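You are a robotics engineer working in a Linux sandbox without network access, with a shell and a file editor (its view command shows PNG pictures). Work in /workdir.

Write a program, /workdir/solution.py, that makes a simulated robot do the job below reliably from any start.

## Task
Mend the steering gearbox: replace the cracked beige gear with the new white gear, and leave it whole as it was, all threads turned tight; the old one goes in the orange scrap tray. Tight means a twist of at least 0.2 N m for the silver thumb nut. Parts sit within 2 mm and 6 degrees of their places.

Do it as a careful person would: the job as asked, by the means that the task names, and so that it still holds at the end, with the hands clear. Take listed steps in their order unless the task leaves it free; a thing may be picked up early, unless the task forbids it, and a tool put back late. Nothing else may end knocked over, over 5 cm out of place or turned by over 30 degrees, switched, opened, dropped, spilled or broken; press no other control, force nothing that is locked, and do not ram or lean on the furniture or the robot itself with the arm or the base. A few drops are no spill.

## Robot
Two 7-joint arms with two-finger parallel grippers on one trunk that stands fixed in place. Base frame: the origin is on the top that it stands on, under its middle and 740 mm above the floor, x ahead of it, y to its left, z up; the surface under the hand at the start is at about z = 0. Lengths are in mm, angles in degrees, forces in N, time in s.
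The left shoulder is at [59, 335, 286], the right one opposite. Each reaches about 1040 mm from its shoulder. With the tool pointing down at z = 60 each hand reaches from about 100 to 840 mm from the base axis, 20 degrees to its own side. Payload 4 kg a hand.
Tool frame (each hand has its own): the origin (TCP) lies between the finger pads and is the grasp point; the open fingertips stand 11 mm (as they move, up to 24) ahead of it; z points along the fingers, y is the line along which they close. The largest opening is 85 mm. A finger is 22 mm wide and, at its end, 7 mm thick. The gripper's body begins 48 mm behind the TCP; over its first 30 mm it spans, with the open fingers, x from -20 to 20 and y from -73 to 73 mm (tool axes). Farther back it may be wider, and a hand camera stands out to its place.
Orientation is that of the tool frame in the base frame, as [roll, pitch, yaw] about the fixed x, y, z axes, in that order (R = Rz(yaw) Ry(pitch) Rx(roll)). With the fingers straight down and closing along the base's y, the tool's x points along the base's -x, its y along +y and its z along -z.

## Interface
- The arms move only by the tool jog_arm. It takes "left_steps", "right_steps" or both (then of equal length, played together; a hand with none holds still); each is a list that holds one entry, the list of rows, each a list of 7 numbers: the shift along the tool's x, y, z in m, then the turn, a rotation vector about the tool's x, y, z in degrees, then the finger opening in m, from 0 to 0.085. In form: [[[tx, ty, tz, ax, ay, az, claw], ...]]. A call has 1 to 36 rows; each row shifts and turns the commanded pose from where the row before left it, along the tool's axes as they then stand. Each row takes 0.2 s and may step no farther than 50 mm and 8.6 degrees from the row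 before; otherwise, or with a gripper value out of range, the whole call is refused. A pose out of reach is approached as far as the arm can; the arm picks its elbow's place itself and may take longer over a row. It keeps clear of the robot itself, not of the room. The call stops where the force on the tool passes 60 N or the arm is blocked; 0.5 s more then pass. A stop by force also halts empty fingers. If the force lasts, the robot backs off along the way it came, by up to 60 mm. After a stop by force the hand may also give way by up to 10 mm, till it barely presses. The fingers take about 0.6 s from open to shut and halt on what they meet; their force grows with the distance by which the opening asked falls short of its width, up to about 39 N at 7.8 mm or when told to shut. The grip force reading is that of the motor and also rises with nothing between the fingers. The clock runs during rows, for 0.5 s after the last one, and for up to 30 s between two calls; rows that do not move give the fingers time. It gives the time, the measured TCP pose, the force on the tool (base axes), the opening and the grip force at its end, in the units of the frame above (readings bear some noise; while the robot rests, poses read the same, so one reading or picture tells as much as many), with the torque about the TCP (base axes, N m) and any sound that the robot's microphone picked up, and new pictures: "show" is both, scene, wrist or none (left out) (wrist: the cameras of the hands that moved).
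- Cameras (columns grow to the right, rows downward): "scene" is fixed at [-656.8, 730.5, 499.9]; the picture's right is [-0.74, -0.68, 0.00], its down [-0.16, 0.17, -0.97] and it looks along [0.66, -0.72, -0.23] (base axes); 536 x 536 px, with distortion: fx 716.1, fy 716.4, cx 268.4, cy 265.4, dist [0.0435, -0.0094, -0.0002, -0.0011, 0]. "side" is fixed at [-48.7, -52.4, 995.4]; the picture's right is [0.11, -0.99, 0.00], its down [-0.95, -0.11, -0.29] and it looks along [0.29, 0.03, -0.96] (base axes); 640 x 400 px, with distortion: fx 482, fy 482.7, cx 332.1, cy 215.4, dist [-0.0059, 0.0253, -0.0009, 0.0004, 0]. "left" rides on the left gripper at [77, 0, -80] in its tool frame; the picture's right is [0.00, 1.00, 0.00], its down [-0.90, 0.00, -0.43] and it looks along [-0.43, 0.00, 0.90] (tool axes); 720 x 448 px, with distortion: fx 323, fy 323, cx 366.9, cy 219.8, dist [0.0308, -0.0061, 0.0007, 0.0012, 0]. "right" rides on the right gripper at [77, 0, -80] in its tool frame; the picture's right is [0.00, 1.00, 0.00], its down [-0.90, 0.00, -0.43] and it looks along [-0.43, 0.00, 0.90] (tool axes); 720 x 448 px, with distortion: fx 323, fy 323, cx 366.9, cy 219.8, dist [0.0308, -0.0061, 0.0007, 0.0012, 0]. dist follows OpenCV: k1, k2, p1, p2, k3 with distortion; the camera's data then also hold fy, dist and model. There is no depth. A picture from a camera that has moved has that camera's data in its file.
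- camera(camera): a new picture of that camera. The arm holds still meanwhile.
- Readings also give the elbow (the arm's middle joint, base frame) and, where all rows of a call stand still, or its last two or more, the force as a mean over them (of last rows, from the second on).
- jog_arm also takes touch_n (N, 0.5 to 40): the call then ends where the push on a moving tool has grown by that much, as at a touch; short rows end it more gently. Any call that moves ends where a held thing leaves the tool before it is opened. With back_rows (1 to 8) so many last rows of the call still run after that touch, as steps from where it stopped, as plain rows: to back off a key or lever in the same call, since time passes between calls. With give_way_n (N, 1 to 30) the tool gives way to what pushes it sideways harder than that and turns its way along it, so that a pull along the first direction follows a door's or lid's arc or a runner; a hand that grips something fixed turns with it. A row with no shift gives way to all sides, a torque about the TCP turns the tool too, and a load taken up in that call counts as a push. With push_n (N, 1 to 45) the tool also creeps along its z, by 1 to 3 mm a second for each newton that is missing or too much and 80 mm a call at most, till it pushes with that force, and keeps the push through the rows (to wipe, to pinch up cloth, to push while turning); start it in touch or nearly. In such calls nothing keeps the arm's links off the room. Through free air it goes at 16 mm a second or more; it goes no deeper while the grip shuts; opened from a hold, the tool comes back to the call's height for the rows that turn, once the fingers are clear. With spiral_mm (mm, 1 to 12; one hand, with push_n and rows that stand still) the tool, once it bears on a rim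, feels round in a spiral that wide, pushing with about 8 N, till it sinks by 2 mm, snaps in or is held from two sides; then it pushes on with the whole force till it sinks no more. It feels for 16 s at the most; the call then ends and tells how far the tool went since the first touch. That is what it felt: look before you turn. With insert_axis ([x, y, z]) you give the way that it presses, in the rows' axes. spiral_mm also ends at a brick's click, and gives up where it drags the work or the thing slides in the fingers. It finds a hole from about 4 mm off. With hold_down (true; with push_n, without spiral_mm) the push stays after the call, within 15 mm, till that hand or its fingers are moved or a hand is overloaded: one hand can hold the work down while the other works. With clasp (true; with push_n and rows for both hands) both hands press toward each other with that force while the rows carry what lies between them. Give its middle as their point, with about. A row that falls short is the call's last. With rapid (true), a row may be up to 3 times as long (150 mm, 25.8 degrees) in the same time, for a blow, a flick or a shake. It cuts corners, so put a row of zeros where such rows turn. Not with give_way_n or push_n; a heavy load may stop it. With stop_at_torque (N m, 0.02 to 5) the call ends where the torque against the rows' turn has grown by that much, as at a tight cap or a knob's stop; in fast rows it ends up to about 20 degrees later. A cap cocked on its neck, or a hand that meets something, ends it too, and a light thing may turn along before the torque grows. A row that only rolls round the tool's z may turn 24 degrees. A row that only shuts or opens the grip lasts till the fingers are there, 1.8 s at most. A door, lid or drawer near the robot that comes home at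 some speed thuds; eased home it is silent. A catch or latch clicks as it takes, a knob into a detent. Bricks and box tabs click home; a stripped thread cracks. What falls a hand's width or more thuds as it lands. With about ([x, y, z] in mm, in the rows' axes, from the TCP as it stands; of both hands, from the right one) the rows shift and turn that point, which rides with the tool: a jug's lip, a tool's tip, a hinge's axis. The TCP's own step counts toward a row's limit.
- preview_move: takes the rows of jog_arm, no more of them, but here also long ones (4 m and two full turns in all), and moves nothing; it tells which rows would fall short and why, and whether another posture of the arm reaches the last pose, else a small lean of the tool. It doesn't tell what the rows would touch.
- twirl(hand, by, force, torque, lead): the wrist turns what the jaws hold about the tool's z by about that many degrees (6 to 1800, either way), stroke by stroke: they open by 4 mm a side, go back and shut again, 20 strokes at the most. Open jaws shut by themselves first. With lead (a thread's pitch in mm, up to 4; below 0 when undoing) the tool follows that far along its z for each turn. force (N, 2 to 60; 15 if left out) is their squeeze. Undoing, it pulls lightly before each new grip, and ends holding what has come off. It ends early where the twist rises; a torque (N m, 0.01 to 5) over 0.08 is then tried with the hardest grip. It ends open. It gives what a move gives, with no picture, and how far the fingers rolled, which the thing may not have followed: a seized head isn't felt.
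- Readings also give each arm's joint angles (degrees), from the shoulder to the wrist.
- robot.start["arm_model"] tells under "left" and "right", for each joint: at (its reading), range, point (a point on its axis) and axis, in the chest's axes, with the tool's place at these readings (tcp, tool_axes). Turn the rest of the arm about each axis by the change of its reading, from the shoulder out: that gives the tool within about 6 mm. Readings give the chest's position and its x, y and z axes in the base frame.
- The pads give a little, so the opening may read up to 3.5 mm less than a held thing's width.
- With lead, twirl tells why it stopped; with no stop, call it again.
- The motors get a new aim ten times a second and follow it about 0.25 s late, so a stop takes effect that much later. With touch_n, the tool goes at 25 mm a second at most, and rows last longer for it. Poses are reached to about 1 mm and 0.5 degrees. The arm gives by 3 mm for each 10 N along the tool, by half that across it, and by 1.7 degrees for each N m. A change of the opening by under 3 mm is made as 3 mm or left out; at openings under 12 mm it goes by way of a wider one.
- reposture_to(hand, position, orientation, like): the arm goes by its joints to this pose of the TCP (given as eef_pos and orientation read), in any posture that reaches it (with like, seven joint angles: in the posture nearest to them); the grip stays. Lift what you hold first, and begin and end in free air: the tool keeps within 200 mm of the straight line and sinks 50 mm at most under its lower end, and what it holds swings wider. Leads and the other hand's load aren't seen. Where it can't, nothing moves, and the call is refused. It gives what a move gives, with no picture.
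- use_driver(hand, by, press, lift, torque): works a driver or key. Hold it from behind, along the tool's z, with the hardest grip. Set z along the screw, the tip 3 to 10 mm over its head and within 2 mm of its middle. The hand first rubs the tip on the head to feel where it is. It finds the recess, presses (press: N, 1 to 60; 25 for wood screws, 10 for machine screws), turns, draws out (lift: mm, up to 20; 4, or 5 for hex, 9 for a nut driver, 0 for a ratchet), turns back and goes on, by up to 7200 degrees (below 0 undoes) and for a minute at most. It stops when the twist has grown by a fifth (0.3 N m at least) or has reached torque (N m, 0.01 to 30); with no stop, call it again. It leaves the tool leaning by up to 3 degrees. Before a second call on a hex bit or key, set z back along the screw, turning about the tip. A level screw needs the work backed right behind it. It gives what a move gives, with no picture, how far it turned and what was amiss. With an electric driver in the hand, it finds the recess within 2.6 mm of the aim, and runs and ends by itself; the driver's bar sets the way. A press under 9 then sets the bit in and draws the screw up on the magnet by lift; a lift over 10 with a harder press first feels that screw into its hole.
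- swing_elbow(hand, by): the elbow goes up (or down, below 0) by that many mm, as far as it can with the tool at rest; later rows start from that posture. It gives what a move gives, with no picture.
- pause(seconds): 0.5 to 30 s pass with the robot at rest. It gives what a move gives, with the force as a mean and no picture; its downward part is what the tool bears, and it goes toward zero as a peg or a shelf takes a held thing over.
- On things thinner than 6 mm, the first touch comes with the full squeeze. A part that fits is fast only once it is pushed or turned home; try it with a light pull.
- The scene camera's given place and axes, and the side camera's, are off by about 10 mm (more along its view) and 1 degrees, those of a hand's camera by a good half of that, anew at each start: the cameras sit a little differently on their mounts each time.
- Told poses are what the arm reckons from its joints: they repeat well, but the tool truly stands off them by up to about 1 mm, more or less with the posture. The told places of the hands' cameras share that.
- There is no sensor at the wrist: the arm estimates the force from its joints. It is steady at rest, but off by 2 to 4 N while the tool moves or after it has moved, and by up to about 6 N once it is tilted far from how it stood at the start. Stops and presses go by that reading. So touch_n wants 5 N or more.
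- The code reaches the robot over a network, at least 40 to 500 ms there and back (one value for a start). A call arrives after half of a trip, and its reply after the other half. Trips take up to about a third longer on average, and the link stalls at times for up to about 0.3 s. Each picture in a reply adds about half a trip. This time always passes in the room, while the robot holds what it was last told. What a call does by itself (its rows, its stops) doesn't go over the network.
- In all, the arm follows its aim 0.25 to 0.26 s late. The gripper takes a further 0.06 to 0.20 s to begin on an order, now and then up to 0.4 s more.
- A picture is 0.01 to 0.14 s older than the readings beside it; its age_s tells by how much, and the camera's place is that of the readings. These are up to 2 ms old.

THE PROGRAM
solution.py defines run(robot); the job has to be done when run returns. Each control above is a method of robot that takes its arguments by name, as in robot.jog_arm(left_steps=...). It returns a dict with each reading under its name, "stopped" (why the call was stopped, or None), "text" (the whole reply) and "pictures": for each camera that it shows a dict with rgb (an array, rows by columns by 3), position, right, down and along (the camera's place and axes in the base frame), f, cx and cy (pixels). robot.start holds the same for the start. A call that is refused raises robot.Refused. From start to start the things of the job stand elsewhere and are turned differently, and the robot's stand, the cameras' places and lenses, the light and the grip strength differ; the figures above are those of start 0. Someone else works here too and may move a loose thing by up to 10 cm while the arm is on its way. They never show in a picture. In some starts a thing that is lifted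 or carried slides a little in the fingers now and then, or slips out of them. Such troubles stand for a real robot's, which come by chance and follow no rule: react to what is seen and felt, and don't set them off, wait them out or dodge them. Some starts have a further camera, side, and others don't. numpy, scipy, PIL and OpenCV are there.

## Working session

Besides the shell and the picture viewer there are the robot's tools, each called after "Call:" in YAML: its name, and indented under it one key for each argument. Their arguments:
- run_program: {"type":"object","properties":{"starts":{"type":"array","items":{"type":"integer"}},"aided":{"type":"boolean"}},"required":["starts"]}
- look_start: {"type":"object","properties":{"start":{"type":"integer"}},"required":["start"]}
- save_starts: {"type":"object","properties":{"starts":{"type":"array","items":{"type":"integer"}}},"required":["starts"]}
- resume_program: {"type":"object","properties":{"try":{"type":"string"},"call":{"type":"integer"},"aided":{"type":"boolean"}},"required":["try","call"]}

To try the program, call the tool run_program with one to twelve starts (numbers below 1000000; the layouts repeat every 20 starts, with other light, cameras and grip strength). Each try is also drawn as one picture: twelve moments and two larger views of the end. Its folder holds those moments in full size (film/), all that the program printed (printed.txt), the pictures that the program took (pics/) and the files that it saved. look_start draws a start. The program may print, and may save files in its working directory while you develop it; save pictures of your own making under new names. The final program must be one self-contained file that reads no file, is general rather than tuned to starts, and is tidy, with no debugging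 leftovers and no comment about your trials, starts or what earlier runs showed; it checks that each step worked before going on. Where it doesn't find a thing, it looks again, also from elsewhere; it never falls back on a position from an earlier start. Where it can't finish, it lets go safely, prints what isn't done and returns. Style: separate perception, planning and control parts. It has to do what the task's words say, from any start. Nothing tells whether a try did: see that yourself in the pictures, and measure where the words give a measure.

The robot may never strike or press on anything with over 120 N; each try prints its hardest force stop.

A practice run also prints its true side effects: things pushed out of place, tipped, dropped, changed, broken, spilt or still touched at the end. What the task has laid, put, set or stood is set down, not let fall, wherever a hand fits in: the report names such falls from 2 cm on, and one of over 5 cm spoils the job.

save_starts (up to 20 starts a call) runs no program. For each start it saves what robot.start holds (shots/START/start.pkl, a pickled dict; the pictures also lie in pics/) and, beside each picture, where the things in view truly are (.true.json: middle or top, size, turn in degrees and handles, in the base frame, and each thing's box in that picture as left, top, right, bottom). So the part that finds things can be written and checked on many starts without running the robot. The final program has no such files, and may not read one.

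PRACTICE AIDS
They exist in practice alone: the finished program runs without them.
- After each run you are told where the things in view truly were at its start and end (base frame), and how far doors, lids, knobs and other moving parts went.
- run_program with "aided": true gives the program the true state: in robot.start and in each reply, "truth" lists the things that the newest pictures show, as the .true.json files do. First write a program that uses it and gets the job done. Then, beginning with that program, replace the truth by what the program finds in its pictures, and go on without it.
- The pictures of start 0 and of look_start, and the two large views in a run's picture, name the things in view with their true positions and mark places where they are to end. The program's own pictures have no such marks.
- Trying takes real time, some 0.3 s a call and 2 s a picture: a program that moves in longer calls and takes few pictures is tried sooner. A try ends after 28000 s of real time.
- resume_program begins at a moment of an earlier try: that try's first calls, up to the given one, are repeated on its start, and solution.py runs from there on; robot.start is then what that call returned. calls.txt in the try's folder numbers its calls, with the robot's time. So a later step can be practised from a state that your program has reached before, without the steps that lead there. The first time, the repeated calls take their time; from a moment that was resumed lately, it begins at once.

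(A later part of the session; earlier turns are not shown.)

```bash
cd /workdir; cat src/p2_planning.py
```

```text
# ======================================================================================
# Planning
# ======================================================================================

HOVER = 75.0         # how far the hand stands off a grip to look and to travel
LOW_HOVER = 45.0     # the same, over the gearbox
FINGERTIP = 23.5     # ahead of the TCP, with the fingers on a part
MAX_ROLL = 135.0     # of the hand from the bearing of its arm
BENCH_DEPTH = 430.0  # beyond the gearbox; farther back the bench has a rail
PLAY = 16.0          # of the open fingers round a tumbled part
LEANS = (0, 6, -6, 11, -11, 17, -17, 24, -24, 32, -32)


def box_distance(a, b):
    """The distance from a corner, given those from its two faces; below zero inside."""
    return np.hypot(np.maximum(a, 0), np.maximum(b, 0)) + np.minimum(np.maximum(a, b), 0)


@dataclass
class Prism:
    """An upright solid over a rectangle that is grown by the rounding."""
    middle: tuple
    half: tuple
    rounding: float
    bottom: float
    top: float
    yaw: float = 0.0

    def distance(self, points):
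        q = np.abs(turned(points[..., :2] - self.middle[:2], -self.yaw)) - self.half
        flat, z = box_distance(q[..., 0], q[..., 1]) - self.rounding, points[..., 2]
        return box_distance(flat, np.maximum(self.bottom - z, z - self.top))


@dataclass
class Shape:
    """A part at a place, upright or tumbled."""
    kind: Kind
    place: Place

    def distance(self, points):
        kind, own = self.kind, (points - self.place.foot) @ self.place.axes
        flat, z = kind.distance(own[..., :2]) + kind.radius, own[..., 2]
        return np.min([box_distance(flat - radius, np.maximum(bottom - z, z - top))
                       for radius, bottom, top in kind.discs or [(kind.radius, 0, kind.height)]], axis=0)


@dataclass
class Rod:
    start: np.ndarray
    end: np.ndarray
    radius: float

    def distance(self, points):
        along, offset = self.end - self.start, points - self.start
        share = np.clip(offset @ along / (along @ along), 0, 1)
        return np.linalg.norm(offset - share[..., None] * along, axis=-1) - self.radius


class Relief:
    """Things of unknown kind, given by their heights over the cells of the map."""

    def __init__(self, heights, known):
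        """What stands on or by the known solids is left out; the rest is filled and widened."""
        cells = grid(MAP_X, MAP_Y, [4]).reshape(*heights.shape, 3)
        heights = np.where(np.min([solid.distance(cells) for solid in known], axis=0) < 22, 0, heights)
        heights = ndimage.grey_closing(heights, 3)
        heights = np.maximum(heights, ndimage.grey_dilation(heights, 5) - 60)
        levels = np.arange(0, MAP_TOP + 1, MAP_CELL)
        free = heights[..., None] <= levels
        self.field = MAP_CELL * np.where(free, ndimage.distance_transform_edt(free) - 0.5,
                                         0.5 - ndimage.distance_transform_edt(~free))

    def distance(self, points):
        cells = (points - (MAP_X[0], MAP_Y[0], 0)) / MAP_CELL
        inside = ndimage.map_coordinates(self.field, np.moveaxis(cells, -1, 0), order=1,
                                         mode="nearest")
        return np.maximum(inside, points[..., 2] - MAP_TOP)


def stand_solids():
    """The fixed parts of the robot: its mast and the columns of its arms."""
    return [Prism(MIDDLE, (0, 0), 50, 0, 85), Prism((-17.5, 0), (92.5, 30), 0, 85, 112),
            Rod(np.array([0.0, 0, 108]), np.array([-155.0, 0, 750]), 22),
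            *(Prism(SHOULDER[hand], (0, 0), 50, 0, 335) for hand in HANDS)]


def rail_solids(x):
    return [Prism((x + 500, 0), (500, 2000), 0, MAP_TOP, 2000)]


def arm_solids(hand, first_joint, elbow, pose):
    wrist = backed_off(pose, WRIST_TO_TCP)[:3]
    return [Prism(SHOULDER[hand], (26, 47), 20, 240, 335, -SIDE[hand] * first_joint),
            Rod(SHOULDER[hand] + (0, 0, 60), elbow, 52), Rod(elbow, wrist, 50),
            Rod(wrist, backed_off(pose, 60)[:3], 105)]


def gearbox_solids(gearbox, parts):
    """Its tabs, base and deck, what stands between and on them, and the parts that are seated."""
    shafts = ((INPUT_SHAFT, 56), (MIDDLE_SHAFT, 66), (OUTPUT_SHAFT, 76))
    columns = [(MOTOR_SHAFT, 13, 66), (MOTOR_SHAFT, 28, 50),
               *((post, 6, 50) for post in FRAME_MIDDLE + grid((-86, 86), (-34, 34))),
               *((shaft, *size) for shaft, collar in shafts for size in ((6, collar), (3, SHAFT_TOP))),
               *((stud, *size) for stud in STUDS for size in ((7, 92), (3, STUD_TOP)))]
    return [*(Prism(gearbox.point(FRAME_MIDDLE), half, 1, *heights, gearbox.yaw) for half, *heights in FRAME),
            *(Prism(gearbox.point(uv), (0, 0), radius, 0, top) for uv, radius, top in columns),
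            *(Shape(part.kind, part.seat(gearbox)) for part in parts if part.seated)]


def hand_balls(opening):
    """Balls (x, y, z, radius) in the tool's frame that stand for the hand and its wrist."""
    half, knuckle = opening / 2, 64 + 9 * opening / WIDE_OPEN
    tip = FINGERTIP + 0.5 - 13 * (opening / WIDE_OPEN) ** 2.5
    sides = np.array([-1, 1])
    return np.vstack([
        grid((-7, 7), sides * (half + 5), np.linspace(-12, tip - 4, 4), [5]),
        grid((-8, 8), sides * (half + 17), (-17, -32), [10]),
        grid((-10, 10), np.linspace(10 - knuckle, knuckle - 10, 7), (-53, -70), [12]),
        grid((71, 84, 96), (-8, 8), (-83, -95, -107), [10]),
        grid((-50, -36), (-10, 10), (-91, -103, -114), [10]),
        grid((50, 72), (-32, -11, 11, 32), [-157], [15]),
        grid([0], [0], np.linspace(-115, -WRIST_TO_TCP, 8), [46])])


def part_balls(kind):
    """Balls in the part's own frame along its edge, at the level of its foot."""
    rims = [point + turned((radius - 4, 0), np.arange(0, 360, 30 if a == b else 90))
            for a, b, radius in kind.outline
            for point in np.linspace(a, b, 1 + int(np.hypot(*np.subtract(b, a)) / 20))]
    rims = np.vstack(rims)
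    return np.column_stack([rims, np.full((len(rims), 2), 4.0)])


def carried(poses, balls):
    """Where the middles of balls in the tool's frame are at these poses."""
    return poses[..., None, :3] + balls[:, :3] @ np.swapaxes(tool_axes(poses), -1, -2)


def lowest_point(poses, balls):
    return (carried(poses, balls)[..., 2] - balls[:, 3]).min(-1)


@dataclass
class Hold:
    """How a part hangs in a hand, and how the hand sets it down."""
    kind: Kind
    foot: np.ndarray        # in the tool's frame
    axes: np.ndarray        # of the part, in the tool's frame
    opening: float          # that lets it go
    attitude: tuple         # lean and tip of the hand that sets it down
    sure: bool = True       # the part was upright when it was gripped

    @staticmethod
    def of(kind, place, pose, opening):
        back = tool_axes(pose).T
        return Hold(kind, back @ (place.foot - pose[:3]), back @ place.axes, opening,
                    tuple(pose[4:]), place.tumbled is None)

    @property
    def is_plain(self):
        return self.sure and not any(self.attitude)

    @property
    def part_balls(self):
        balls = part_balls(self.kind)
        balls[:, :3] = self.foot + balls[:, :3] @ self.axes.T
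        return balls

    @property
    def balls(self):
        return np.vstack([hand_balls(self.opening), self.part_balls])

    def place_at(self, pose):
        axes = tool_axes(pose)
        return Place(pose[:3] + axes @ self.foot, bearing(axes @ self.axes[:, 0]))

    def poses_for(self, feet, headings):
        """Poses with these headings that stand the part on these points."""
        level = np.array([0, 0, 0, 0, *self.attitude], float)
        poses = level + np.outer(headings, TWIST)
        poses[:, :2] = (feet - tool_axes(poses) @ self.foot)[:, :2]
        poses[:, 2] = feet[..., 2] - min(lowest_point(level, self.part_balls),
                                         lowest_point(level, hand_balls(self.opening)) + 0.5)
        return poses

    def laid_flat(self):
        """The same hold, with the attitude that lets the part's middle down lowest."""
        def height(hold):
            pose = hold.poses_for(np.zeros(3), 0)[0]
            return carried(pose, hold.part_balls)[:, 2].mean() + 0.1 * np.hypot(*hold.attitude)

        angles = np.arange(-36, 37, 4)
        return min((replace(self, attitude=tuple(pair)) for pair in grid(angles, angles)), key=height)


@dataclass
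class Grasp:
    hand: str
    pose: np.ndarray
    opening: float          # of the fingers on their way
    width: float            # between them once they are shut
    slant: float = 0.0      # of their way
    cost: float = 0.0

    def before(self, distance):
        return backed_off(self.pose, distance, self.slant)

    def refitted(self, kind, place):
        """The same grasp of the part where it now stands, with the least change of heading."""
        changes = wrap(place.yaw + np.array(kind.grip_turns) - self.pose[3]) if kind.grip_turns else [0]
        heading = self.pose[3] + min(changes, key=abs)
        return replace(self, pose=grip_poses(kind, place, [heading], self.pose[4])[0])


def grip_poses(kind, place, headings, lean):
    """Poses that grip an upright part. A leaning pad has a low corner, which stays as high
    as a level pad's edge and comes near the part's middle."""
    touch = np.array([-np.clip(0.3 * lean, -6, 6), 0, FINGERTIP])
    height = kind.grip_height - FINGERTIP + (11 - abs(touch[0])) * abs(np.sin(np.radians(lean)))
    poses = grid(*place.point((kind.grip_at, 0), height)[:, None], headings, [lean], [0])
    poses[:, :3] -= tool_axes(poses) @ touch
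    return poses


def pinches(kind, place):
    """Ways to pinch a plate however it lies, across a stroke of its outline or by its faces,
    as (width, poses, costs)."""
    for a, b, radius in kind.outline:
        length = np.hypot(*np.subtract(b, a))
        along = np.subtract(b, a) / length
        middles = np.array([place.point(uv, kind.height / 2)
                            for uv in np.linspace(a - 6 * along, b + 6 * along, 1 + int(length / 8))])
        levers = np.linalg.norm((middles - place.point((kind.grip_at, 0)))[:, :2], axis=-1)
        across = np.append(turned(along, 90), 0)
        for width, line, depths, bother in ((2 * radius, across, (2.7, 6, 11), 0),
                                            (kind.height, (0, 0, 1), (-4, 1, 6), 10)):
            number, sign, swing, depth = grid(range(len(middles)), (1, -1), np.arange(-36, 37, 12), depths).T
            y = np.outer(sign, place.axes @ line)
            down = y * y[:, 2:] - (0, 0, 1) + 1e-6
            z = Rotation.from_rotvec(y * swing[:, None], degrees=True).apply(
                down / np.linalg.norm(down, axis=-1, keepdims=True))
            x = np.cross(y, z)
            ahead = depth - 11 * np.abs(x @ place.axes[:, 2]) - FINGERTIP
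            poses = pose_of(middles[number.astype(int)] + z * ahead[:, None], np.stack([x, y, z], -1))
            slope = np.degrees(np.arccos(np.clip(-z[:, 2], -1, 1)))
            fit = (slope < 50) & (lowest_point(poses, hand_balls(width)) > -0.5)
            for side in (1, -1):
                pad = grid((-9, 0, 9), [side * (width / 2 - 1)], FINGERTIP - np.array([1.5, 5, 9]))
                fit &= Shape(kind, place).distance(carried(poses, pad)).min(-1) < 0
            costs = bother + 0.15 * levers[number.astype(int)] + 0.3 * slope + 0.7 * (depths[-1] - depth)
            yield width, poses[fit], costs[fit]


def hover_over(foot):
    """How far over a place a part is carried: no higher than it takes to clear the studs."""
    return np.clip(STUD_TOP + 25 - foot[2], LOW_HOVER, HOVER)


def arm_bearing(hand, poses):
    return bearing(backed_off(poses, WRIST_TO_TCP)[..., :3] - SHOULDER[hand])


def unwound(hand, poses):
    """The same poses, with their headings within half a turn of the arm's bearing."""
    poses, middle = np.array(poses, float), arm_bearing(hand, poses)
    poses[..., 3] = middle + wrap(poses[..., 3] - middle)
    return poses


def reach_margin(hand, poses, max_roll=MAX_ROLL):
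    """Roughly how many mm the poses lie inside what the arm reaches with its elbow up."""
    arm = backed_off(poses, WRIST_TO_TCP)[..., :3] - SHOULDER[hand]
    span, radial = np.linalg.norm(arm, axis=-1), np.hypot(arm[..., 0], arm[..., 1])
    corner = np.clip((FOREARM ** 2 + span ** 2 - UPPER_ARM ** 2) / (2 * FOREARM * span), -1, 1)
    slope = np.arctan2(arm[..., 2], radial) - np.arccos(corner)
    forearm = np.concatenate([arm[..., :2] * (np.cos(slope) / radial)[..., None],
                              np.sin(slope)[..., None]], -1)
    bend = np.degrees(np.arccos(np.clip((forearm * tool_axes(poses)[..., 2]).sum(-1), -1, 1)))
    roll = np.abs(wrap(poses[..., 3] - bearing(arm)))
    return np.minimum.reduce([span - 255, 715 - span, radial - 140, 2 * (112 - bend),
                              2 * (max_roll - roll), 2 * (140 - np.abs(bearing(arm)))])


def stepped(path, shift, turn):
    """The poses along a path of straight legs, at most that far apart, less the first."""
    steps = []
    for a, b in zip(path, path[1:]):
        count = max(np.linalg.norm((b - a)[:3]) / shift, np.abs((b - a)[3:]).sum() / turn)
        steps.extend(np.linspace(a, b, 1 + int(np.ceil(count)))[1:])
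    return np.array(steps or path[-1:])


def ways_between(hand, a, b):
    """Straight and round the arm's column; the hand turns evenly against its arm."""
    ends = np.array([a, b])
    count = 2 + int(np.linalg.norm((b - a)[:3]) / 70)
    spokes = ends[:, :2] - SHOULDER[hand][:2]
    straight, round_about = np.linspace(a, b, count), np.linspace(a, b, count)
    round_about[:, :2] = SHOULDER[hand][:2] + turned(
        np.outer(np.linspace(*np.hypot(*spokes.T), count), (1, 0)), np.linspace(*bearing(spokes), count))
    rolls = np.linspace(*(ends[:, 3] - arm_bearing(hand, ends)), count)
    for way in (straight, round_about):
        way[1:-1, 3] = (arm_bearing(hand, way) + rolls)[1:-1]
    return straight, round_about


def crossings(hand, a, b):
    """Ways from a to b, direct or by points ahead, turning on the way, after it or before it."""
    ways = list(ways_between(hand, a, b))
    for ahead in grid((260, 390), (0, 250, -250)):
        via = upright((*ahead, max(a[2], b[2])), 0)
        via[3] = arm_bearing(hand, via) + np.mean([end[3] - arm_bearing(hand, end) for end in (a, b)])
        ways += [np.vstack([first, second[1:]]) for first in ways_between(hand, a, via)
                 for second in ways_between(hand, via, b)]
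    for way in ways:
        yield way
        for kept in (a, b):
            yield np.vstack([a, np.column_stack([way[:, :3], np.tile(kept[3:], (len(way), 1))]), b])


def ready_pose(hand):
    return upright((430, 480 * SIDE[hand], 380), 0)


def lookouts(hand):
    """Poses from which the hand's camera sees its side of the bench."""
    return [ready_pose(hand), upright((430, 130 * SIDE[hand], 380), 0), upright((290, 60 * SIDE[hand], 330), 0)]


def back_lookouts(gearbox):
    """Poses from which a camera looks down the front of what stands behind the gearbox."""
    return [upright(gearbox.foot + (250, y, 325), 0) for y in (110, -110)]


def rest_pose(hand, work):
    """Out to the hand's own side, with its arm pointing away from the work."""
    away = SIDE[hand] * bearing(SHOULDER[hand] - work)
    angle = SIDE[hand] * np.clip(away % 360, 60, 112)
    return upright((*(SHOULDER[hand][:2] + turned((420, 0), angle)), 335), angle)


def plain_posture(hand, pose):
    """The joint angles that reach an upright pose with the elbow straight up."""
    arm = backed_off(pose, WRIST_TO_TCP)[:3] - SHOULDER[hand]
    span, towards = np.linalg.norm(arm), bearing(arm)
    shoulder = np.degrees(np.arccos(arm[2] / span) - np.arccos(
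        (UPPER_ARM ** 2 + span ** 2 - FOREARM ** 2) / (2 * UPPER_ARM * span)))
    elbow = np.degrees(np.arccos((span ** 2 - UPPER_ARM ** 2 - FOREARM ** 2) / (2 * UPPER_ARM * FOREARM)))
    return [-SIDE[hand] * towards, shoulder, 0, elbow, 0, 180 - shoulder - elbow,
            -SIDE[hand] * (pose[3] - towards)]


class Planner:
    """Chooses poses and paths that a hand reaches and that keep it clear of the solids."""

    def __init__(self):
        everywhere = Prism(MIDDLE, (2000, 2000), 0, 0, MAP_TOP)
        self.solids = {"stand": stand_solids(), "rail": rail_solids(580), "unknown": [everywhere]}
        self.failures = []      # points where a move has not worked out

    @contextmanager
    def attempt(self, pose):
        """Notes a pose as a failure if what is done there ends in trouble."""
        self.failures.append(pose[:3])
        yield
        self.failures.pop()

    def shunning(self, poses, reach):
        """Costs for coming near the points where a move has not worked out."""
        return sum(40 * np.maximum(0, 1 - np.linalg.norm(poses[:, :3] - point, axis=-1) / reach)
                   for point in self.failures)

    def distance(self, points, without=()):
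        nearest = np.full(points.shape[:-1], np.inf)
        for name, solids in self.solids.items():
            for solid in solids if name not in without else ():
                nearest = np.minimum(nearest, solid.distance(points))
        return nearest

    def clearance(self, hand, poses, balls, without=()):
        return (self.distance(carried(poses, balls), (hand, *without)) - balls[:, 3]).min(-1)

    def best(self, hand, poses, costs, balls, without=(), approach=0.0, slant=0.0,
             least=3.0, ample=25.0):
        """The cheapest pose that is free, and so is the approach to it, as (cost, pose)."""
        ways = np.stack([backed_off(poses, distance, slant)
                         for distance in np.linspace(0, approach, 1 + int(approach / 15))])
        margin = reach_margin(hand, ways).min(0)
        costs = costs + 0.3 * np.maximum(0, 40 - margin)
        order = [i for i in np.argsort(costs) if margin[i] >= 0 and np.isfinite(costs[i])]
        found = None
        for first in range(0, min(len(order), 1200), 30):
            some = order[first:first + 30]
            if found and found[0] <= costs[some[0]]:
                break
            room = self.clearance(hand, ways[:, some], balls, without).min(0)
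            total = np.where(room >= least, costs[some] + 2 * np.maximum(0, ample - room), np.inf)
            if total.min() < (found[0] if found else np.inf):
                found = total.min(), unwound(hand, poses[some[total.argmin()]])
        return found

    def route(self, hand, start, goal, balls):
        """Legs up, across and down, the lowest and plainest with room to spare; or None."""
        ends = np.array([start, unwound(hand, goal)])
        room_at_ends = self.clearance(hand, ends, balls)
        reach = min(0.0, reach_margin(hand, ends, MAX_ROLL + 15).min() - 1)
        least_lack, fallback = np.inf, None
        for z in np.arange(ends[:, 2].min(), 430, 45):
            up, down = at_height(ends, np.maximum(ends[:, 2], z))
            for across in crossings(hand, up, down):
                legs = [[ends[0], up], across, [down, ends[1]]]
                poses = stepped(np.vstack(legs), 20, 10)
                if reach_margin(hand, poses, MAX_ROLL + 15).min() < reach:
                    continue
                away = np.linalg.norm(poses[:, None, :2] - ends[:, :2], axis=-1)
                wanted = np.minimum(20, (room_at_ends - 2 + 0.15 * away).min(1))
                room = self.clearance(hand, poses, balls)
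                lack = (wanted - room).max()
                if lack <= 0:
                    return legs
                if lack < least_lack and room.min() >= min(3, room_at_ends.min() - 2):
                    least_lack, fallback = lack, legs
        return fallback

    def viewpoint(self, hand, target, z, balls, heading, insist=0.02, askance=0.0, lean=0.0):
        """A pose at this height, with about this heading, that sees the target about that
        far to one side, as (cost, pose)."""
        spread = np.linspace(-0.9, 0.9, 19) * (z + 80 - target[2])
        poses = grid(target[0] + spread, target[1] + spread, [z], heading + np.arange(0, 360, 20), [lean], [0])
        seen = np.einsum("ni,nij->nj", target - poses[:, :3], tool_axes(poses)) - CAMERA_IN_TOOL
        inward = np.degrees(np.arctan2(-seen[:, 0], seen[:, 2]))
        aside = np.degrees(np.arctan2(seen[:, 1], seen[:, 2]))
        costs = np.abs(inward - 17) + np.abs(aside - askance) + insist * np.abs(wrap(poses[:, 3] - heading))
        costs[(inward < 5) | (inward > 40) | (np.abs(aside) > 30)] = np.inf
        return self.best(hand, poses, costs, balls, least=12)

    def grasp(self, hand, part, place, leans, heading, without=(), axis=None):
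        """The best grasp of a part that stands there, with the hand along the axis if given."""
        kind, options = part.kind, []
        headings = place.yaw + np.array(kind.grip_turns or np.arange(0, 360, 10.0))
        if axis is not None:
            headings = headings[np.abs(wrap(headings - axis, 180)) < 15]
        for lean, slant in sorted(grid(leans, (0, 15, -15)).tolist(), key=lambda o: np.abs(o).sum()):
            awkward = abs(lean) + abs(slant)
            if any(option.cost <= awkward for option in options):
                break
            every = unwound(hand, grip_poses(kind, place, headings, lean))
            for poses in [every] if kind.is_round else every[:, None]:
                costs = (awkward + 0.04 * np.abs(poses[:, 3] - heading)
                         + 0.04 * np.abs(poses[:, 3] - arm_bearing(hand, poses)))
                balls = Hold.of(kind, place, poses[0], kind.opening).balls
                found = self.best(hand, poses, costs, balls, (part.name, *without), HOVER, slant)
                if found:
                    options.append(Grasp(hand, found[1], kind.opening, kind.width, slant, found[0]))
        return min(options, key=lambda option: option.cost, default=None)

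    def pinch(self, hand, part):
        """The best grasp of a plate, however it lies. The hand feels its way there, so it may
        enter the margin that the map leaves round unknown things."""
        options, (unknown,) = [], self.solids["unknown"]
        for width, poses, costs in pinches(part.kind, part.place):
            balls = hand_balls(width + PLAY)
            ways = np.stack([backed_off(poses, distance) for distance in np.linspace(0, HOVER, 4)])
            room = (unknown.distance(carried(ways, balls)) - balls[:, 3]).min((0, 2))
            costs += (np.where(room > -MAP_CELL, 4 * np.maximum(0, 5 - room), np.inf) + self.shunning(poses, 50)
                      + 0.04 * np.abs(wrap(poses[:, 3] - arm_bearing(hand, poses))))
            found = self.best(hand, poses, costs, balls, ["unknown"], HOVER, least=1.5, ample=8)
            if found:
                options.append(Grasp(hand, found[1], width + PLAY, width, cost=found[0]))
        return min(options, key=lambda option: option.cost, default=None)

    def sweep(self, hand, point):
        """The widest range of headings that the hand can turn through over a nut."""
        middle = bearing(point - SHOULDER[hand])
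        poses = grid(*point[:, None], middle + np.arange(1 - MAX_ROLL, MAX_ROLL, 4), [0], [0])
        free = np.ones(len(poses), bool)
        for rise in (0, 8):
            raised = backed_off(poses, rise)
            free &= reach_margin(hand, raised) >= 0
            free &= self.clearance(hand, raised, hand_balls(NUT.opening), ["gearbox"]) >= 6
        runs, count = ndimage.label(free)
        if not count:
            return None
        headings = poses[runs == 1 + np.bincount(runs)[1:].argmax(), 3]
        return (headings[0], headings[-1]) if headings[-1] - headings[0] >= 60 else None

    def parking(self, hand, hold, pose, taker=None, gap=24):
        """A pose near this one that stands the held part on free mat, where the taker's
        hand can pick it up. What both hands reach is kept for handing over."""
        kind = hold.kind
        feet = grid(np.arange(120, 620, 20), np.arange(-700, 701, 20), [0])
        narrowest = max(radius for _, _, radius in kind.outline)
        feet = feet[self.distance(feet + (0, 0, 5), HANDS) >= narrowest + gap]
        grips = np.pad(feet + (0, 0, kind.grip_height), ((0, 0), (0, 3)))
        reaches = {h: np.minimum(*(reach_margin(h, backed_off(grips, d), 360) for d in (0, HOVER)))
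                   for h in HANDS}
        reach = reaches[taker or hand]
        cramped = np.maximum(0, 80 - reach) + np.maximum(0, 110 - self.distance(feet + (0, 0, 105), HANDS))
        if not taker:
            cramped += 70 * (np.minimum(*reaches.values()) > 20)
        headings = np.arange(0, 360, 15.0)
        feet, cramped = (np.repeat(values[reach >= 15], len(headings), 0) for values in (feet, cramped))
        poses = unwound(hand, hold.poses_for(feet, np.resize(headings, len(feet))))
        costs = (0.3 * cramped + self.shunning(poses, 150)
                 + 0.06 * np.linalg.norm(poses[:, :2] - pose[:2], axis=1)
                 + 0.03 * np.abs(poses[:, 3] - pose[3])
                 + 0.06 * np.abs(poses[:, 3] - arm_bearing(hand, poses)))
        usable = reach_margin(hand, poses) >= 20
        if len(kind.grip_turns) == 1:
            yaws = poses[:, 3] + hold.place_at(hold.poses_for(np.zeros(3), 0)[0]).yaw
            rolls = wrap(yaws + kind.grip_turns[0] - bearing(feet - SHOULDER[taker or hand]))
            usable &= np.abs(rolls) < MAX_ROLL - 30
        usable[usable] = self.clearance(hand, poses[usable], hold.part_balls[::3], HANDS) >= gap
        found = self.best(hand, poses[usable], costs[usable], hold.balls, approach=HOVER, least=0.6 * gap, ample=35)
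        if not found and gap > 12:
            return self.parking(hand, hold, pose, taker, gap / 2)
        return found and found[1]

    def into_tray(self, hand, hold, tray, heading):
        """The best pose that stands the held part in the tray, if need be a little tilted; or None."""
        slack = np.divide(TRAY_SIZE, 2) - hold.kind.radius - 14
        spots = grid(*(np.linspace(-s, s, 5) for s in slack), np.arange(0, 360, 15))
        feet = np.array([tray.point(uv, TRAY_FLOOR) for uv in spots[:, :2]])
        options = []
        for tilt in (0, 7, -7, 14, -14):
            if any(cost <= 2 * abs(tilt) for cost, _ in options):
                break
            tilted = replace(hold, attitude=(hold.attitude[0] + tilt, 0))
            poses = unwound(hand, tilted.poses_for(feet, spots[:, 2]))
            costs = 0.4 * np.hypot(spots[:, 0], spots[:, 1]) + 2 * abs(tilt) + 0.04 * np.abs(poses[:, 3] - heading)
            options += filter(None, [self.best(hand, poses, costs, hold.balls, ["tray"], HOVER)])
        return min(options, key=lambda option: option[0], default=(0, None))[1]

    def onto_seat(self, hand, part, hold, gearbox, heading):
        """The pose that seats the held gear or bridge; a gear's wheel then meshes."""
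        seat = part.seat(gearbox)
        turns = np.arange(WHEEL_TEETH) * 360 / WHEEL_TEETH if part.kind.teeth else np.zeros(1)
        headings = seat.yaw - hold.place_at(upright((0, 0, 0), 0)).yaw + turns
        poses = unwound(hand, hold.poses_for(seat.foot, headings))
        askew = np.abs(wrap(headings - gearbox.yaw, 180))
        costs = np.where(askew < 15, 0.3 * askew + 0.04 * np.abs(poses[:, 3] - heading), np.inf)
        found = self.best(hand, poses, costs, hand_balls(part.kind.opening), ["gearbox"], HOVER)
        return found and found[1]
```

```bash
cd /workdir; cat src/p3_control.py; sed -n 1,330p src/p4_job.py
```

```text
# ======================================================================================
# Control
# ======================================================================================

MAX_ROWS = 36


class Link:
    """The robot and its newest readings."""

    def __init__(self, robot):
        self.robot, self.state = robot, robot.start

    def call(self, control, **arguments):
        """Runs a control and tells why it was stopped, if it was."""
        try:
            self.state = getattr(self.robot, control)(**arguments)
        except self.robot.Refused as refusal:
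            raise Trouble(f"{control} was refused: {refusal}") from refusal
        return self.state["stopped"]

    def picture(self, camera):
        return self.robot.camera(camera=camera)["pictures"][camera]


class Arm:
    """Turns poses into the rows of jog_arm, keeping track of the pose that it aims at."""

    def __init__(self, link, hand):
        self.link, self.hand = link, hand
        self.opening = WIDE_OPEN
        self.aim, self.aim_axes = self.position, self.axes
        self.strained = False   # it has fallen short of a pose in its present posture

    def reading(self, name):
        return np.array(self.link.state[f"{self.hand}_{name}"], float)

    @property
    def position(self):
        return self.reading("eef_pos")

    @property
    def axes(self):
        return Rotation.from_euler("xyz", self.reading("orientation"), degrees=True)

    @property
    def width(self):
        return float(self.reading("gripper_width"))

    @property
    def pose(self):
        """The measured pose; the last joint tells which way round the hand has turned."""
        pose = pose_of(self.position, self.axes.as_matrix())
        about = arm_bearing(self.hand, pose) - SIDE[self.hand] * self.reading("joint angles")[6]
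        pose[3] = about + wrap(pose[3] - about)
        return pose

    def solids(self):
        return arm_solids(self.hand, self.reading("joint angles")[0], self.reading("elbow"), self.pose)

    def call(self, control, **arguments):
        """Runs a control, and takes the pose where it leaves the hand as the aim."""
        try:
            return self.link.call(control, **arguments)
        finally:
            self.aim, self.aim_axes = self.position, self.axes

    def row(self, shift=(0, 0, 0), turn=(0, 0, 0)):
        """A row in the tool's axes, with the aim moved on by it."""
        self.aim = self.aim + self.aim_axes.apply(shift)
        self.aim_axes = self.aim_axes * Rotation.from_rotvec(turn, degrees=True)
        return [float(v) for v in (*np.divide(shift, 1000), *turn, self.opening / 1000)]

    def row_to(self, pose):
        back, axes = self.aim_axes.inv(), Rotation.from_matrix(tool_axes(pose))
        return self.row(back.apply(pose[:3] - self.aim), (back * axes).as_rotvec(degrees=True))

    def grip_row(self, opening):
        self.opening = min(opening, WIDE_OPEN)
        return self.row()

    def roll_rows(self, angle, step=24.0, lead=0.0):
        """Rows that turn the hand clockwise, sinking by the lead in each turn."""
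        count = max(1, int(np.ceil(abs(angle) / step)))
        return [self.row((0, 0, lead * angle / 360 / count), (0, 0, angle / count)) for _ in range(count)]

    def play(self, rows, **options):
        """Runs the rows and tells why they were stopped, if they were. The aim is then drawn
        toward the measured pose, so that the next move makes up for what this one lacked."""
        aim, aim_axes = self.aim, self.aim_axes
        for first in range(0, len(rows), MAX_ROWS):
            stopped = self.call("jog_arm", **{f"{self.hand}_steps": [rows[first:first + MAX_ROWS]]}, **options)
            if stopped:
                break
        shift, turn = aim - self.position, (self.axes.inv() * aim_axes).as_rotvec(degrees=True)
        astray = np.linalg.norm(shift) > 8 or np.linalg.norm(turn) > 4
        if not (stopped or astray or "push_n" in options):
            self.aim = self.position + 0.4 * shift
            self.aim_axes = self.axes * Rotation.from_rotvec(0.4 * turn, degrees=True)
        if stopped and (not options or "left the tool" in stopped):
            raise Trouble(f"the {self.hand} hand {stopped}")
        if astray and not stopped and "push_n" not in options:
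            self.strained = True
            raise OutOfReach(f"the {self.hand} hand falls short")
        return stopped

    def follow(self, path, step=42.0, **options):
        return self.play([self.row_to(pose) for pose in stepped(path, step, 7.5)], **options)

    def move(self, pose, step=42.0, **options):
        return self.follow([self.pose, pose], step, **options)

    def draw_back(self, distance):
        self.move(backed_off(self.pose, distance), 20)

    def settle(self, pose, tolerance=0.45):
        """Goes to a pose, and corrects until the hand reads within the tolerance of it."""
        for _ in range(5):
            self.move(pose)
            error = self.pose - pose
            if np.hypot(*error[:2]) < tolerance and abs(error[3]) < tolerance:
                return

    def lower(self, pose, force=7.0):
        """Goes slowly toward a pose; tells whether something was touched on the way."""
        return bool(self.move(pose, 4.0, touch_n=force))

    def grip(self, opening):
        self.play([self.grip_row(opening)])

    def is_wound_up(self, goal):
        """Tells whether the arm needs another posture to get to a pose."""
        swing = arm_bearing(self.hand, goal) - arm_bearing(self.hand, self.pose)
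        return self.strained or abs(self.reading("joint angles")[0] - SIDE[self.hand] * swing) > 165

    def reposture(self, pose):
        """Rises as far as it can, and goes by the joints to an upright pose with the elbow up."""
        with suppress(OutOfReach):
            self.move(at_height(self.pose, max(self.pose[2], pose[2])))
        self.strained = False
        orientation = Rotation.from_matrix(tool_axes(pose)).as_euler("xyz", degrees=True)
        self.call("reposture_to", hand=self.hand, position=pose[:3].tolist(), orientation=orientation.tolist(),
                  like=[float(angle) for angle in plain_posture(self.hand, pose)])

    def withstands(self, torque):
        """Tries a clockwise twist on what lies between the fingers, and lets go of it."""
        stopped = self.call("twirl", hand=self.hand, by=20, torque=torque, lead=THREAD_PITCH)
        self.opening = self.width
        return "torque asked for" in (stopped or "")

    def feel_for_hole(self, reach):
        self.play([self.row(), self.row()], push_n=8, spiral_mm=reach)


class HandCamera:
    """Takes pictures with a hand's camera, placed in the same frame as that hand's poses."""

    def __init__(self, link, arm):
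        self.link, self.arm = link, arm
        self.mount = Mount()
        self.offsets = []

    def look(self):
        picture = self.link.picture(self.arm.hand)
        expected = self.arm.position + self.arm.axes.apply(CAMERA_IN_TOOL)
        self.offsets.append(picture["position"] - expected)
        return View(picture, self.mount, np.median(self.offsets, axis=0))


# ======================================================================================
# The job
# ======================================================================================

TIGHT = 0.25         # N m
TRIES = 10


class Mechanic:
    """Does the job step by step. One hand works at a time, while the other rests."""

    def __init__(self, robot):
        self.link, self.planner = Link(robot), Planner()
        self.arms = {hand: Arm(self.link, hand) for hand in HANDS}
        self.cameras = {hand: HandCamera(self.link, self.arms[hand]) for hand in HANDS}
        self.rests = {hand: ready_pose(hand) for hand in HANDS}
        self.gearbox = {}       # as each hand that can work on it reckons its place
        self.overviews = []
        self.hand = None        # the hand at work
        self.held, self.hold = None, None
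        self.nuts = [Part(f"nut {n}", NUT, stud, 100, True) for n, stud in enumerate(STUDS, 1)]
        self.bridge = Part("bridge", BRIDGE, MIDDLE, 92, True)
        self.red = Part("red gear", OUTPUT_GEAR, OUTPUT_SHAFT, 76, True)
        self.blue = Part("blue gear", double_gear("blue"), MIDDLE_SHAFT, 66, True)
        self.old = Part("cracked gear", double_gear("beige"), INPUT_SHAFT, 56, True)
        self.new = Part("new gear", double_gear("white"), INPUT_SHAFT, 56)
        self.tray = Part("tray", TRAY)
        self.things = [*self.nuts, self.bridge, self.red, self.blue, self.old, self.new, self.tray]

    @property
    def arm(self):
        return self.arms[self.hand]

    def steps(self):
        """The whole job, as (words, method, arguments)."""
        yield "take the starting posture", self.take_posture, ()
        yield "find the gearbox", self.survey, ()
        for thing in (self.new, self.tray):
            yield f"find the {thing.name}", self.find, (thing,)
        yield "lay the new gear within reach", self.lay_ready, (self.new,)
        for part in (*self.nuts, self.bridge, self.red, self.blue):
            yield f"take off the {part.name}", self.remove, (part,)
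        yield "put the cracked gear in the tray", self.scrap, ()
        for gear, driver in ((self.new, None), (self.blue, self.new), (self.red, self.blue)):
            yield f"fit the {gear.name}", self.fit_gear, (gear, driver)
        yield "fit the bridge", self.fit_bridge, ()
        for nut in reversed(self.nuts):
            yield f"screw {nut.name} tight", self.fit_nut, (nut,)
        yield "move the hands clear", self.withdraw, ()

    def persist(self, words, step, arguments):
        """Does a step, starting it anew after trouble; tells whether it is done."""
        for _ in range(TRIES):
            try:
                step(*arguments)
                return True
            except Trouble as trouble:
                print(f"Trying to {words}: {trouble}")
                self.recover()
        return False

    def recover(self):
        """Draws the hand back, empty; what it still holds is set down."""
        for _ in range(3 if self.hand else 0):
            arm = self.arm
            try:
                if self.held and arm.width < 4:
                    self.lose(self.held, self.hold.place_at(arm.pose).foot)
                if not self.held and not arm.opening:
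                    arm.grip(max(arm.width + 12, 20))
                if arm.position[2] < 160:
                    arm.draw_back(50)
                if self.held:
                    self.park()
                return
            except Trouble as trouble:
                print(f"Backing off: {trouble}")

    def withdraw(self):
        """Moves the hands clear; what no free mat was found for is stood on what is below it."""
        if self.held:
            self.arm.lower(at_height(self.arm.pose, 0))
            self.let_go()
            self.arm.draw_back(HOVER)
        self.rest()

    # ---- moving about ----

    def take_posture(self):
        for hand, arm in self.arms.items():
            arm.reposture(ready_pose(hand))
            self.planner.solids[hand] = arm.solids()

    def balls(self, hand):
        return self.hold.balls if self.held and hand == self.hand else hand_balls(self.arms[hand].opening)

    def travel(self, hand, pose, opening=None):
        if self.hand != hand:
            self.rest()
        self.hand = hand
        if opening and opening != self.arm.opening:
            self.arm.grip(opening)
        if self.arm.is_wound_up(pose):
            self.arm.reposture(ready_pose(hand))
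        legs = self.planner.route(hand, self.arm.pose, pose, self.balls(hand))
        if not legs:
            raise Trouble(f"the {hand} hand has no free way to {pose[:3].round()}")
        for leg in legs:
            if np.abs(np.subtract(leg[-1], leg[0])).max() > 0.5:
                self.arm.follow(leg)

    def rest(self):
        if self.hand:
            self.travel(self.hand, self.rests[self.hand])
            self.planner.solids[self.hand] = self.arm.solids()
            self.hand = None

    def switch_cost(self, hand):
        return 0 if hand == self.hand else 12

    # ---- looking ----

    def look(self):
        return self.cameras[self.hand].look()

    def look_at(self, target, z, turn=0.0):
        """A picture of a point by the hand that gets there best, or None."""
        options = []
        for hand in [self.hand] if self.held else self.gearbox:
            heading = self.arms[hand].pose[3] if hand == self.hand else bearing(target - SHOULDER[hand])
            found = self.planner.viewpoint(hand, target, z, self.balls(hand), heading + turn,
                                           0.3 if turn else 0.05)
            if found:
                options.append((found[0] + self.switch_cost(hand), hand, found[1]))
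        if not options:
            return None
        self.travel(*min(options, key=lambda option: option[0])[1:])
        return self.look()

    def views_round(self, hand, target, z, lean=0.0):
        """Pictures of a point from all round, by one hand."""
        views = []
        for turn, rise, askance in ((-110, 0, 14), (-55, 45, -14), (0, 0, 14), (55, 45, 14), (110, 0, -14)):
            found = self.planner.viewpoint(hand, target, z + rise, self.balls(hand),
                                           bearing(target - SHOULDER[hand]) + turn, 0.3, askance, lean)
            if found:
                self.travel(hand, found[1])
                views.append(self.look())
        return views

    def look_round(self):
        views = []
        for hand in HANDS:
            for pose in lookouts(hand):
                self.travel(hand, pose, WIDE_OPEN)
                views.append(self.look())
        self.overviews += views
        return views

    def map_unknown(self):
        known = [solid for name, solids in self.planner.solids.items()
                 for solid in solids if name not in ("unknown", *HANDS)]
        self.planner.solids["unknown"] = [Relief(heights_over_mat(self.overviews), known)]

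    def survey(self):
        """Finds the gearbox, and calibrates each hand's camera on it."""
        score, rough = max(map(match_gearbox, self.look_round()), key=lambda found: found[0])
        if score < 0.5:
            raise Trouble("no gearbox is in sight")
        rough.foot[2] = 0
        self.planner.solids.update(gearbox=gearbox_solids(rough), rail=rail_solids(rough.foot[0] + BENCH_DEPTH))
        self.map_unknown()
        self.rests = {hand: rest_pose(hand, rough.foot) for hand in HANDS}
        for hand in HANDS:
            self.travel(hand, self.rests[hand])
        for hand in sorted(HANDS, key=lambda hand: -np.linalg.norm(rough.foot - SHOULDER[hand])):
            views = self.views_round(hand, rough.point(MIDDLE, NUT_TOP), 215)
            place = calibrate(views, rough) if views else None
            if place:
                self.gearbox[hand] = rough = place
                self.planner.solids["gearbox"] = gearbox_solids(place)
                self.overviews += views
        if not self.gearbox:
            raise Trouble("the pictures do not settle where the gearbox stands")
        for pose in back_lookouts(rough):
            hand = max(self.gearbox, key=lambda h: min(reach_margin(h, pose), 30) - self.switch_cost(h))
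            if self.planner.route(hand, self.arms[hand].pose, pose, self.balls(hand)):
                self.travel(hand, pose)
                self.overviews.append(self.look())
        self.map_unknown()

    def put(self, thing, place):
        """Notes where a thing stands outside the gearbox, or that it stands nowhere."""
        thing.place, thing.lost = place, False
        self.planner.solids[thing.name] = [Shape(thing.kind, place)] if place else []

    def lose(self, part, point):
        """Notes that a part must be looked for, from below this point on."""
        self.put(part, Place(point * (1, 1, 0)))
        part.lost, part.seated, self.held = True, False, None

    def sight(self, view, thing, near):
        """Tells whether a picture shows the thing near a point, and notes its place if so."""
        others = [o.place for o in self.things if o is not thing and o.kind is thing.kind and o.place]
        place = view and recognise(view, thing.kind, near, 130, others)
        if place:
            self.put(thing, place)
        return bool(place)

    def sight_tumbled(self, part, near):
        """Tells whether pictures from all round show a plate near a point, however it lies,
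        and notes its place if so."""
        hand = min(self.gearbox, key=lambda h: np.linalg.norm(near - SHOULDER[h]) + 25 * self.switch_cost(h))
        views = self.views_round(hand, near + (0, 0, 40), 240, -14)
        others = ("unknown", *HANDS, *(thing.name for thing in self.things))
        score, place = locate_plate(views, part.kind, near, self.gearbox[hand],
                                    lambda points: self.planner.distance(points, others))
        self.link.robot.note('tumbled', len(views), round(score, 2), place and (place.point(MIDDLE, 4).round(1), place.axes.round(2).tolist()))
        if score > PLAINLY_SEEN:
            self.put(part, place)
        return score > PLAINLY_SEEN

    def sight_seated(self, view, part, rise):
        """Tells whether a picture shows a part that high on its seat, and notes it there if so."""
        gearbox = self.gearbox[self.hand]
        place = view and check_seat(view, part.kind, replace(part, rise=rise).seat(gearbox))
        self.link.robot.note('seated', part.name, rise, place)
        if place:
            self.put(part, None)
            part.seated, part.rise, part.seat_yaw = True, rise, place.yaw - gearbox.yaw
        return bool(place)

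    def sight_fallen_back(self, part):
        """Tells whether a part that was lost over its seat shows there."""
        top = part.seat(next(iter(self.gearbox.values()))).point(MIDDLE, part.kind.height)
        if np.hypot(*(top - part.place.foot)[:2]) > 20:
            return False
        view = self.look_at(top, 200)
        return any(self.sight_seated(view, part, rise) for rise in ((0, OUT_OF_MESH) if part.kind.teeth else [part.rise]))

    def find(self, thing):
        """Looks for a thing where it was last, or where overviews show its like; then it
        looks round anew. Gives the picture that shows it on the mat."""
        def spots():
            yield from [thing.place.foot * (1, 1, 0)] if thing.place else likely_spots(self.overviews, thing.kind)[:3]
            if not self.held:
                yield from likely_spots(self.look_round(), thing.kind)[:5]

        if thing.lost and self.sight_fallen_back(thing):
            raise Trouble(f"the {thing.name} has fallen onto its seat")
        for spot in spots():
            if thing is self.bridge and self.sight_tumbled(thing, spot):
                return None
            for z, turn in ((190, 0), (260, 100), (190, 160)):
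                view = self.look_at(spot, z + 2 * thing.kind.radius - 56, turn)
                if self.sight(view, thing, spot):
                    self.map_unknown()
                    return view
        raise Trouble(f"the {thing.name} is not to be seen")

    # ---- picking up and setting down ----

    def close_on(self, width, tolerance=1.5):
        self.arm.grip(0)
        if abs(self.arm.width - width) > tolerance:
            raise Trouble(f"the fingers shut to {self.arm.width} mm, not {width}")

    def descend(self, grasp, depth, tolerance=2.5):
        """Brings the open fingers down round a part, feeling their way over that depth."""
        self.arm.settle(grasp.before(depth + 4))
        self.arm.lower(grasp.pose)
        if (grasp.pose[:3] - self.arm.position) @ tool_axes(grasp.pose)[:, 2] > tolerance:
            raise Trouble("the fingers met something on their way down")
        self.arm.settle(grasp.pose)

    def take_hold(self, grasp, kind):
        self.descend(grasp, kind.height + FINGERTIP - kind.grip_height)
        self.close_on(grasp.width)

    def lift(self, part, place, grasp):
        """Lifts the gripped part from its place."""
        start = np.append(self.arm.pose[:4], grasp.pose[4:])
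        self.held, self.hold = part, Hold.of(part.kind, place, start, grasp.opening)
        self.hold.foot[1] = 0
        self.put(part, None)
        self.arm.follow([start, backed_off(start, 40, grasp.slant)], 6)
        part.seated = False
        self.arm.move(grasp.before(hover_over(place.foot)))
        self.slide_in_grip()

    def slide_in_grip(self):
        """How far the held part is seen from where it was gripped."""
        kind, pose = self.held.kind, self.arm.pose
        if self.arm.width < kind.width / 2:
            raise Trouble(f"the {self.held.name} has left the fingers")
        expected = self.hold.place_at(pose)
        score, seen = measure_part(self.look(), kind, expected, 6)
        self.link.robot.note('in hand', self.held.name, round(score, 2), turned((seen.foot - expected.foot)[:2], -pose[3]).round(2), round(seen.yaw - expected.yaw, 2))
        return np.hypot(*(seen.foot - expected.foot)[:2]) if score > 0.25 else 0.0

    def within_reach(self, grasps):
        """Those of the grasps that their hand has a way to, with the cost of changing hands."""
        return [replace(grasp, cost=grasp.cost + self.switch_cost(grasp.hand)) for grasp in grasps
                if grasp and self.planner.route(grasp.hand, self.arms[grasp.hand].pose, grasp.before(HOVER),
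                                                hand_balls(grasp.opening))]

    def choose_grasp(self, part, hands):
        """An upright grasp by one of these hands, or else a leaning one by any; or None."""
        options = []
        for takers, leans, detour in ((hands, [0], 0), (self.gearbox, LEANS, 40)):
            if part.place.tumbled is None and all(cost > detour for cost, _ in options):
                grasps = (self.planner.grasp(hand, part, part.place, leans, self.arms[hand].pose[3])
                          for hand in takers)
                options += [(grasp.cost + detour, grasp) for grasp in self.within_reach(grasps)]
        return min(options, key=lambda option: option[0], default=(0, None))[1]

    def pick_up(self, part, hands):
        """Picks a part up from where it lies, following it if it has been moved."""
        for _ in range(TRIES):
            if part.lost:
                self.find(part)
            planned = self.choose_grasp(part, hands)
            if not planned:
                return self.salvage(part)
            self.travel(planned.hand, planned.before(HOVER), planned.opening)
            if not self.sight(self.look(), part, part.place.foot):
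                self.find(part)
                continue
            grasp = planned.refitted(part.kind, part.place)
            self.link.robot.note('pick', part.name, planned.pose.round(1), planned.slant, round(planned.cost), (grasp.pose - planned.pose).round(1))
```

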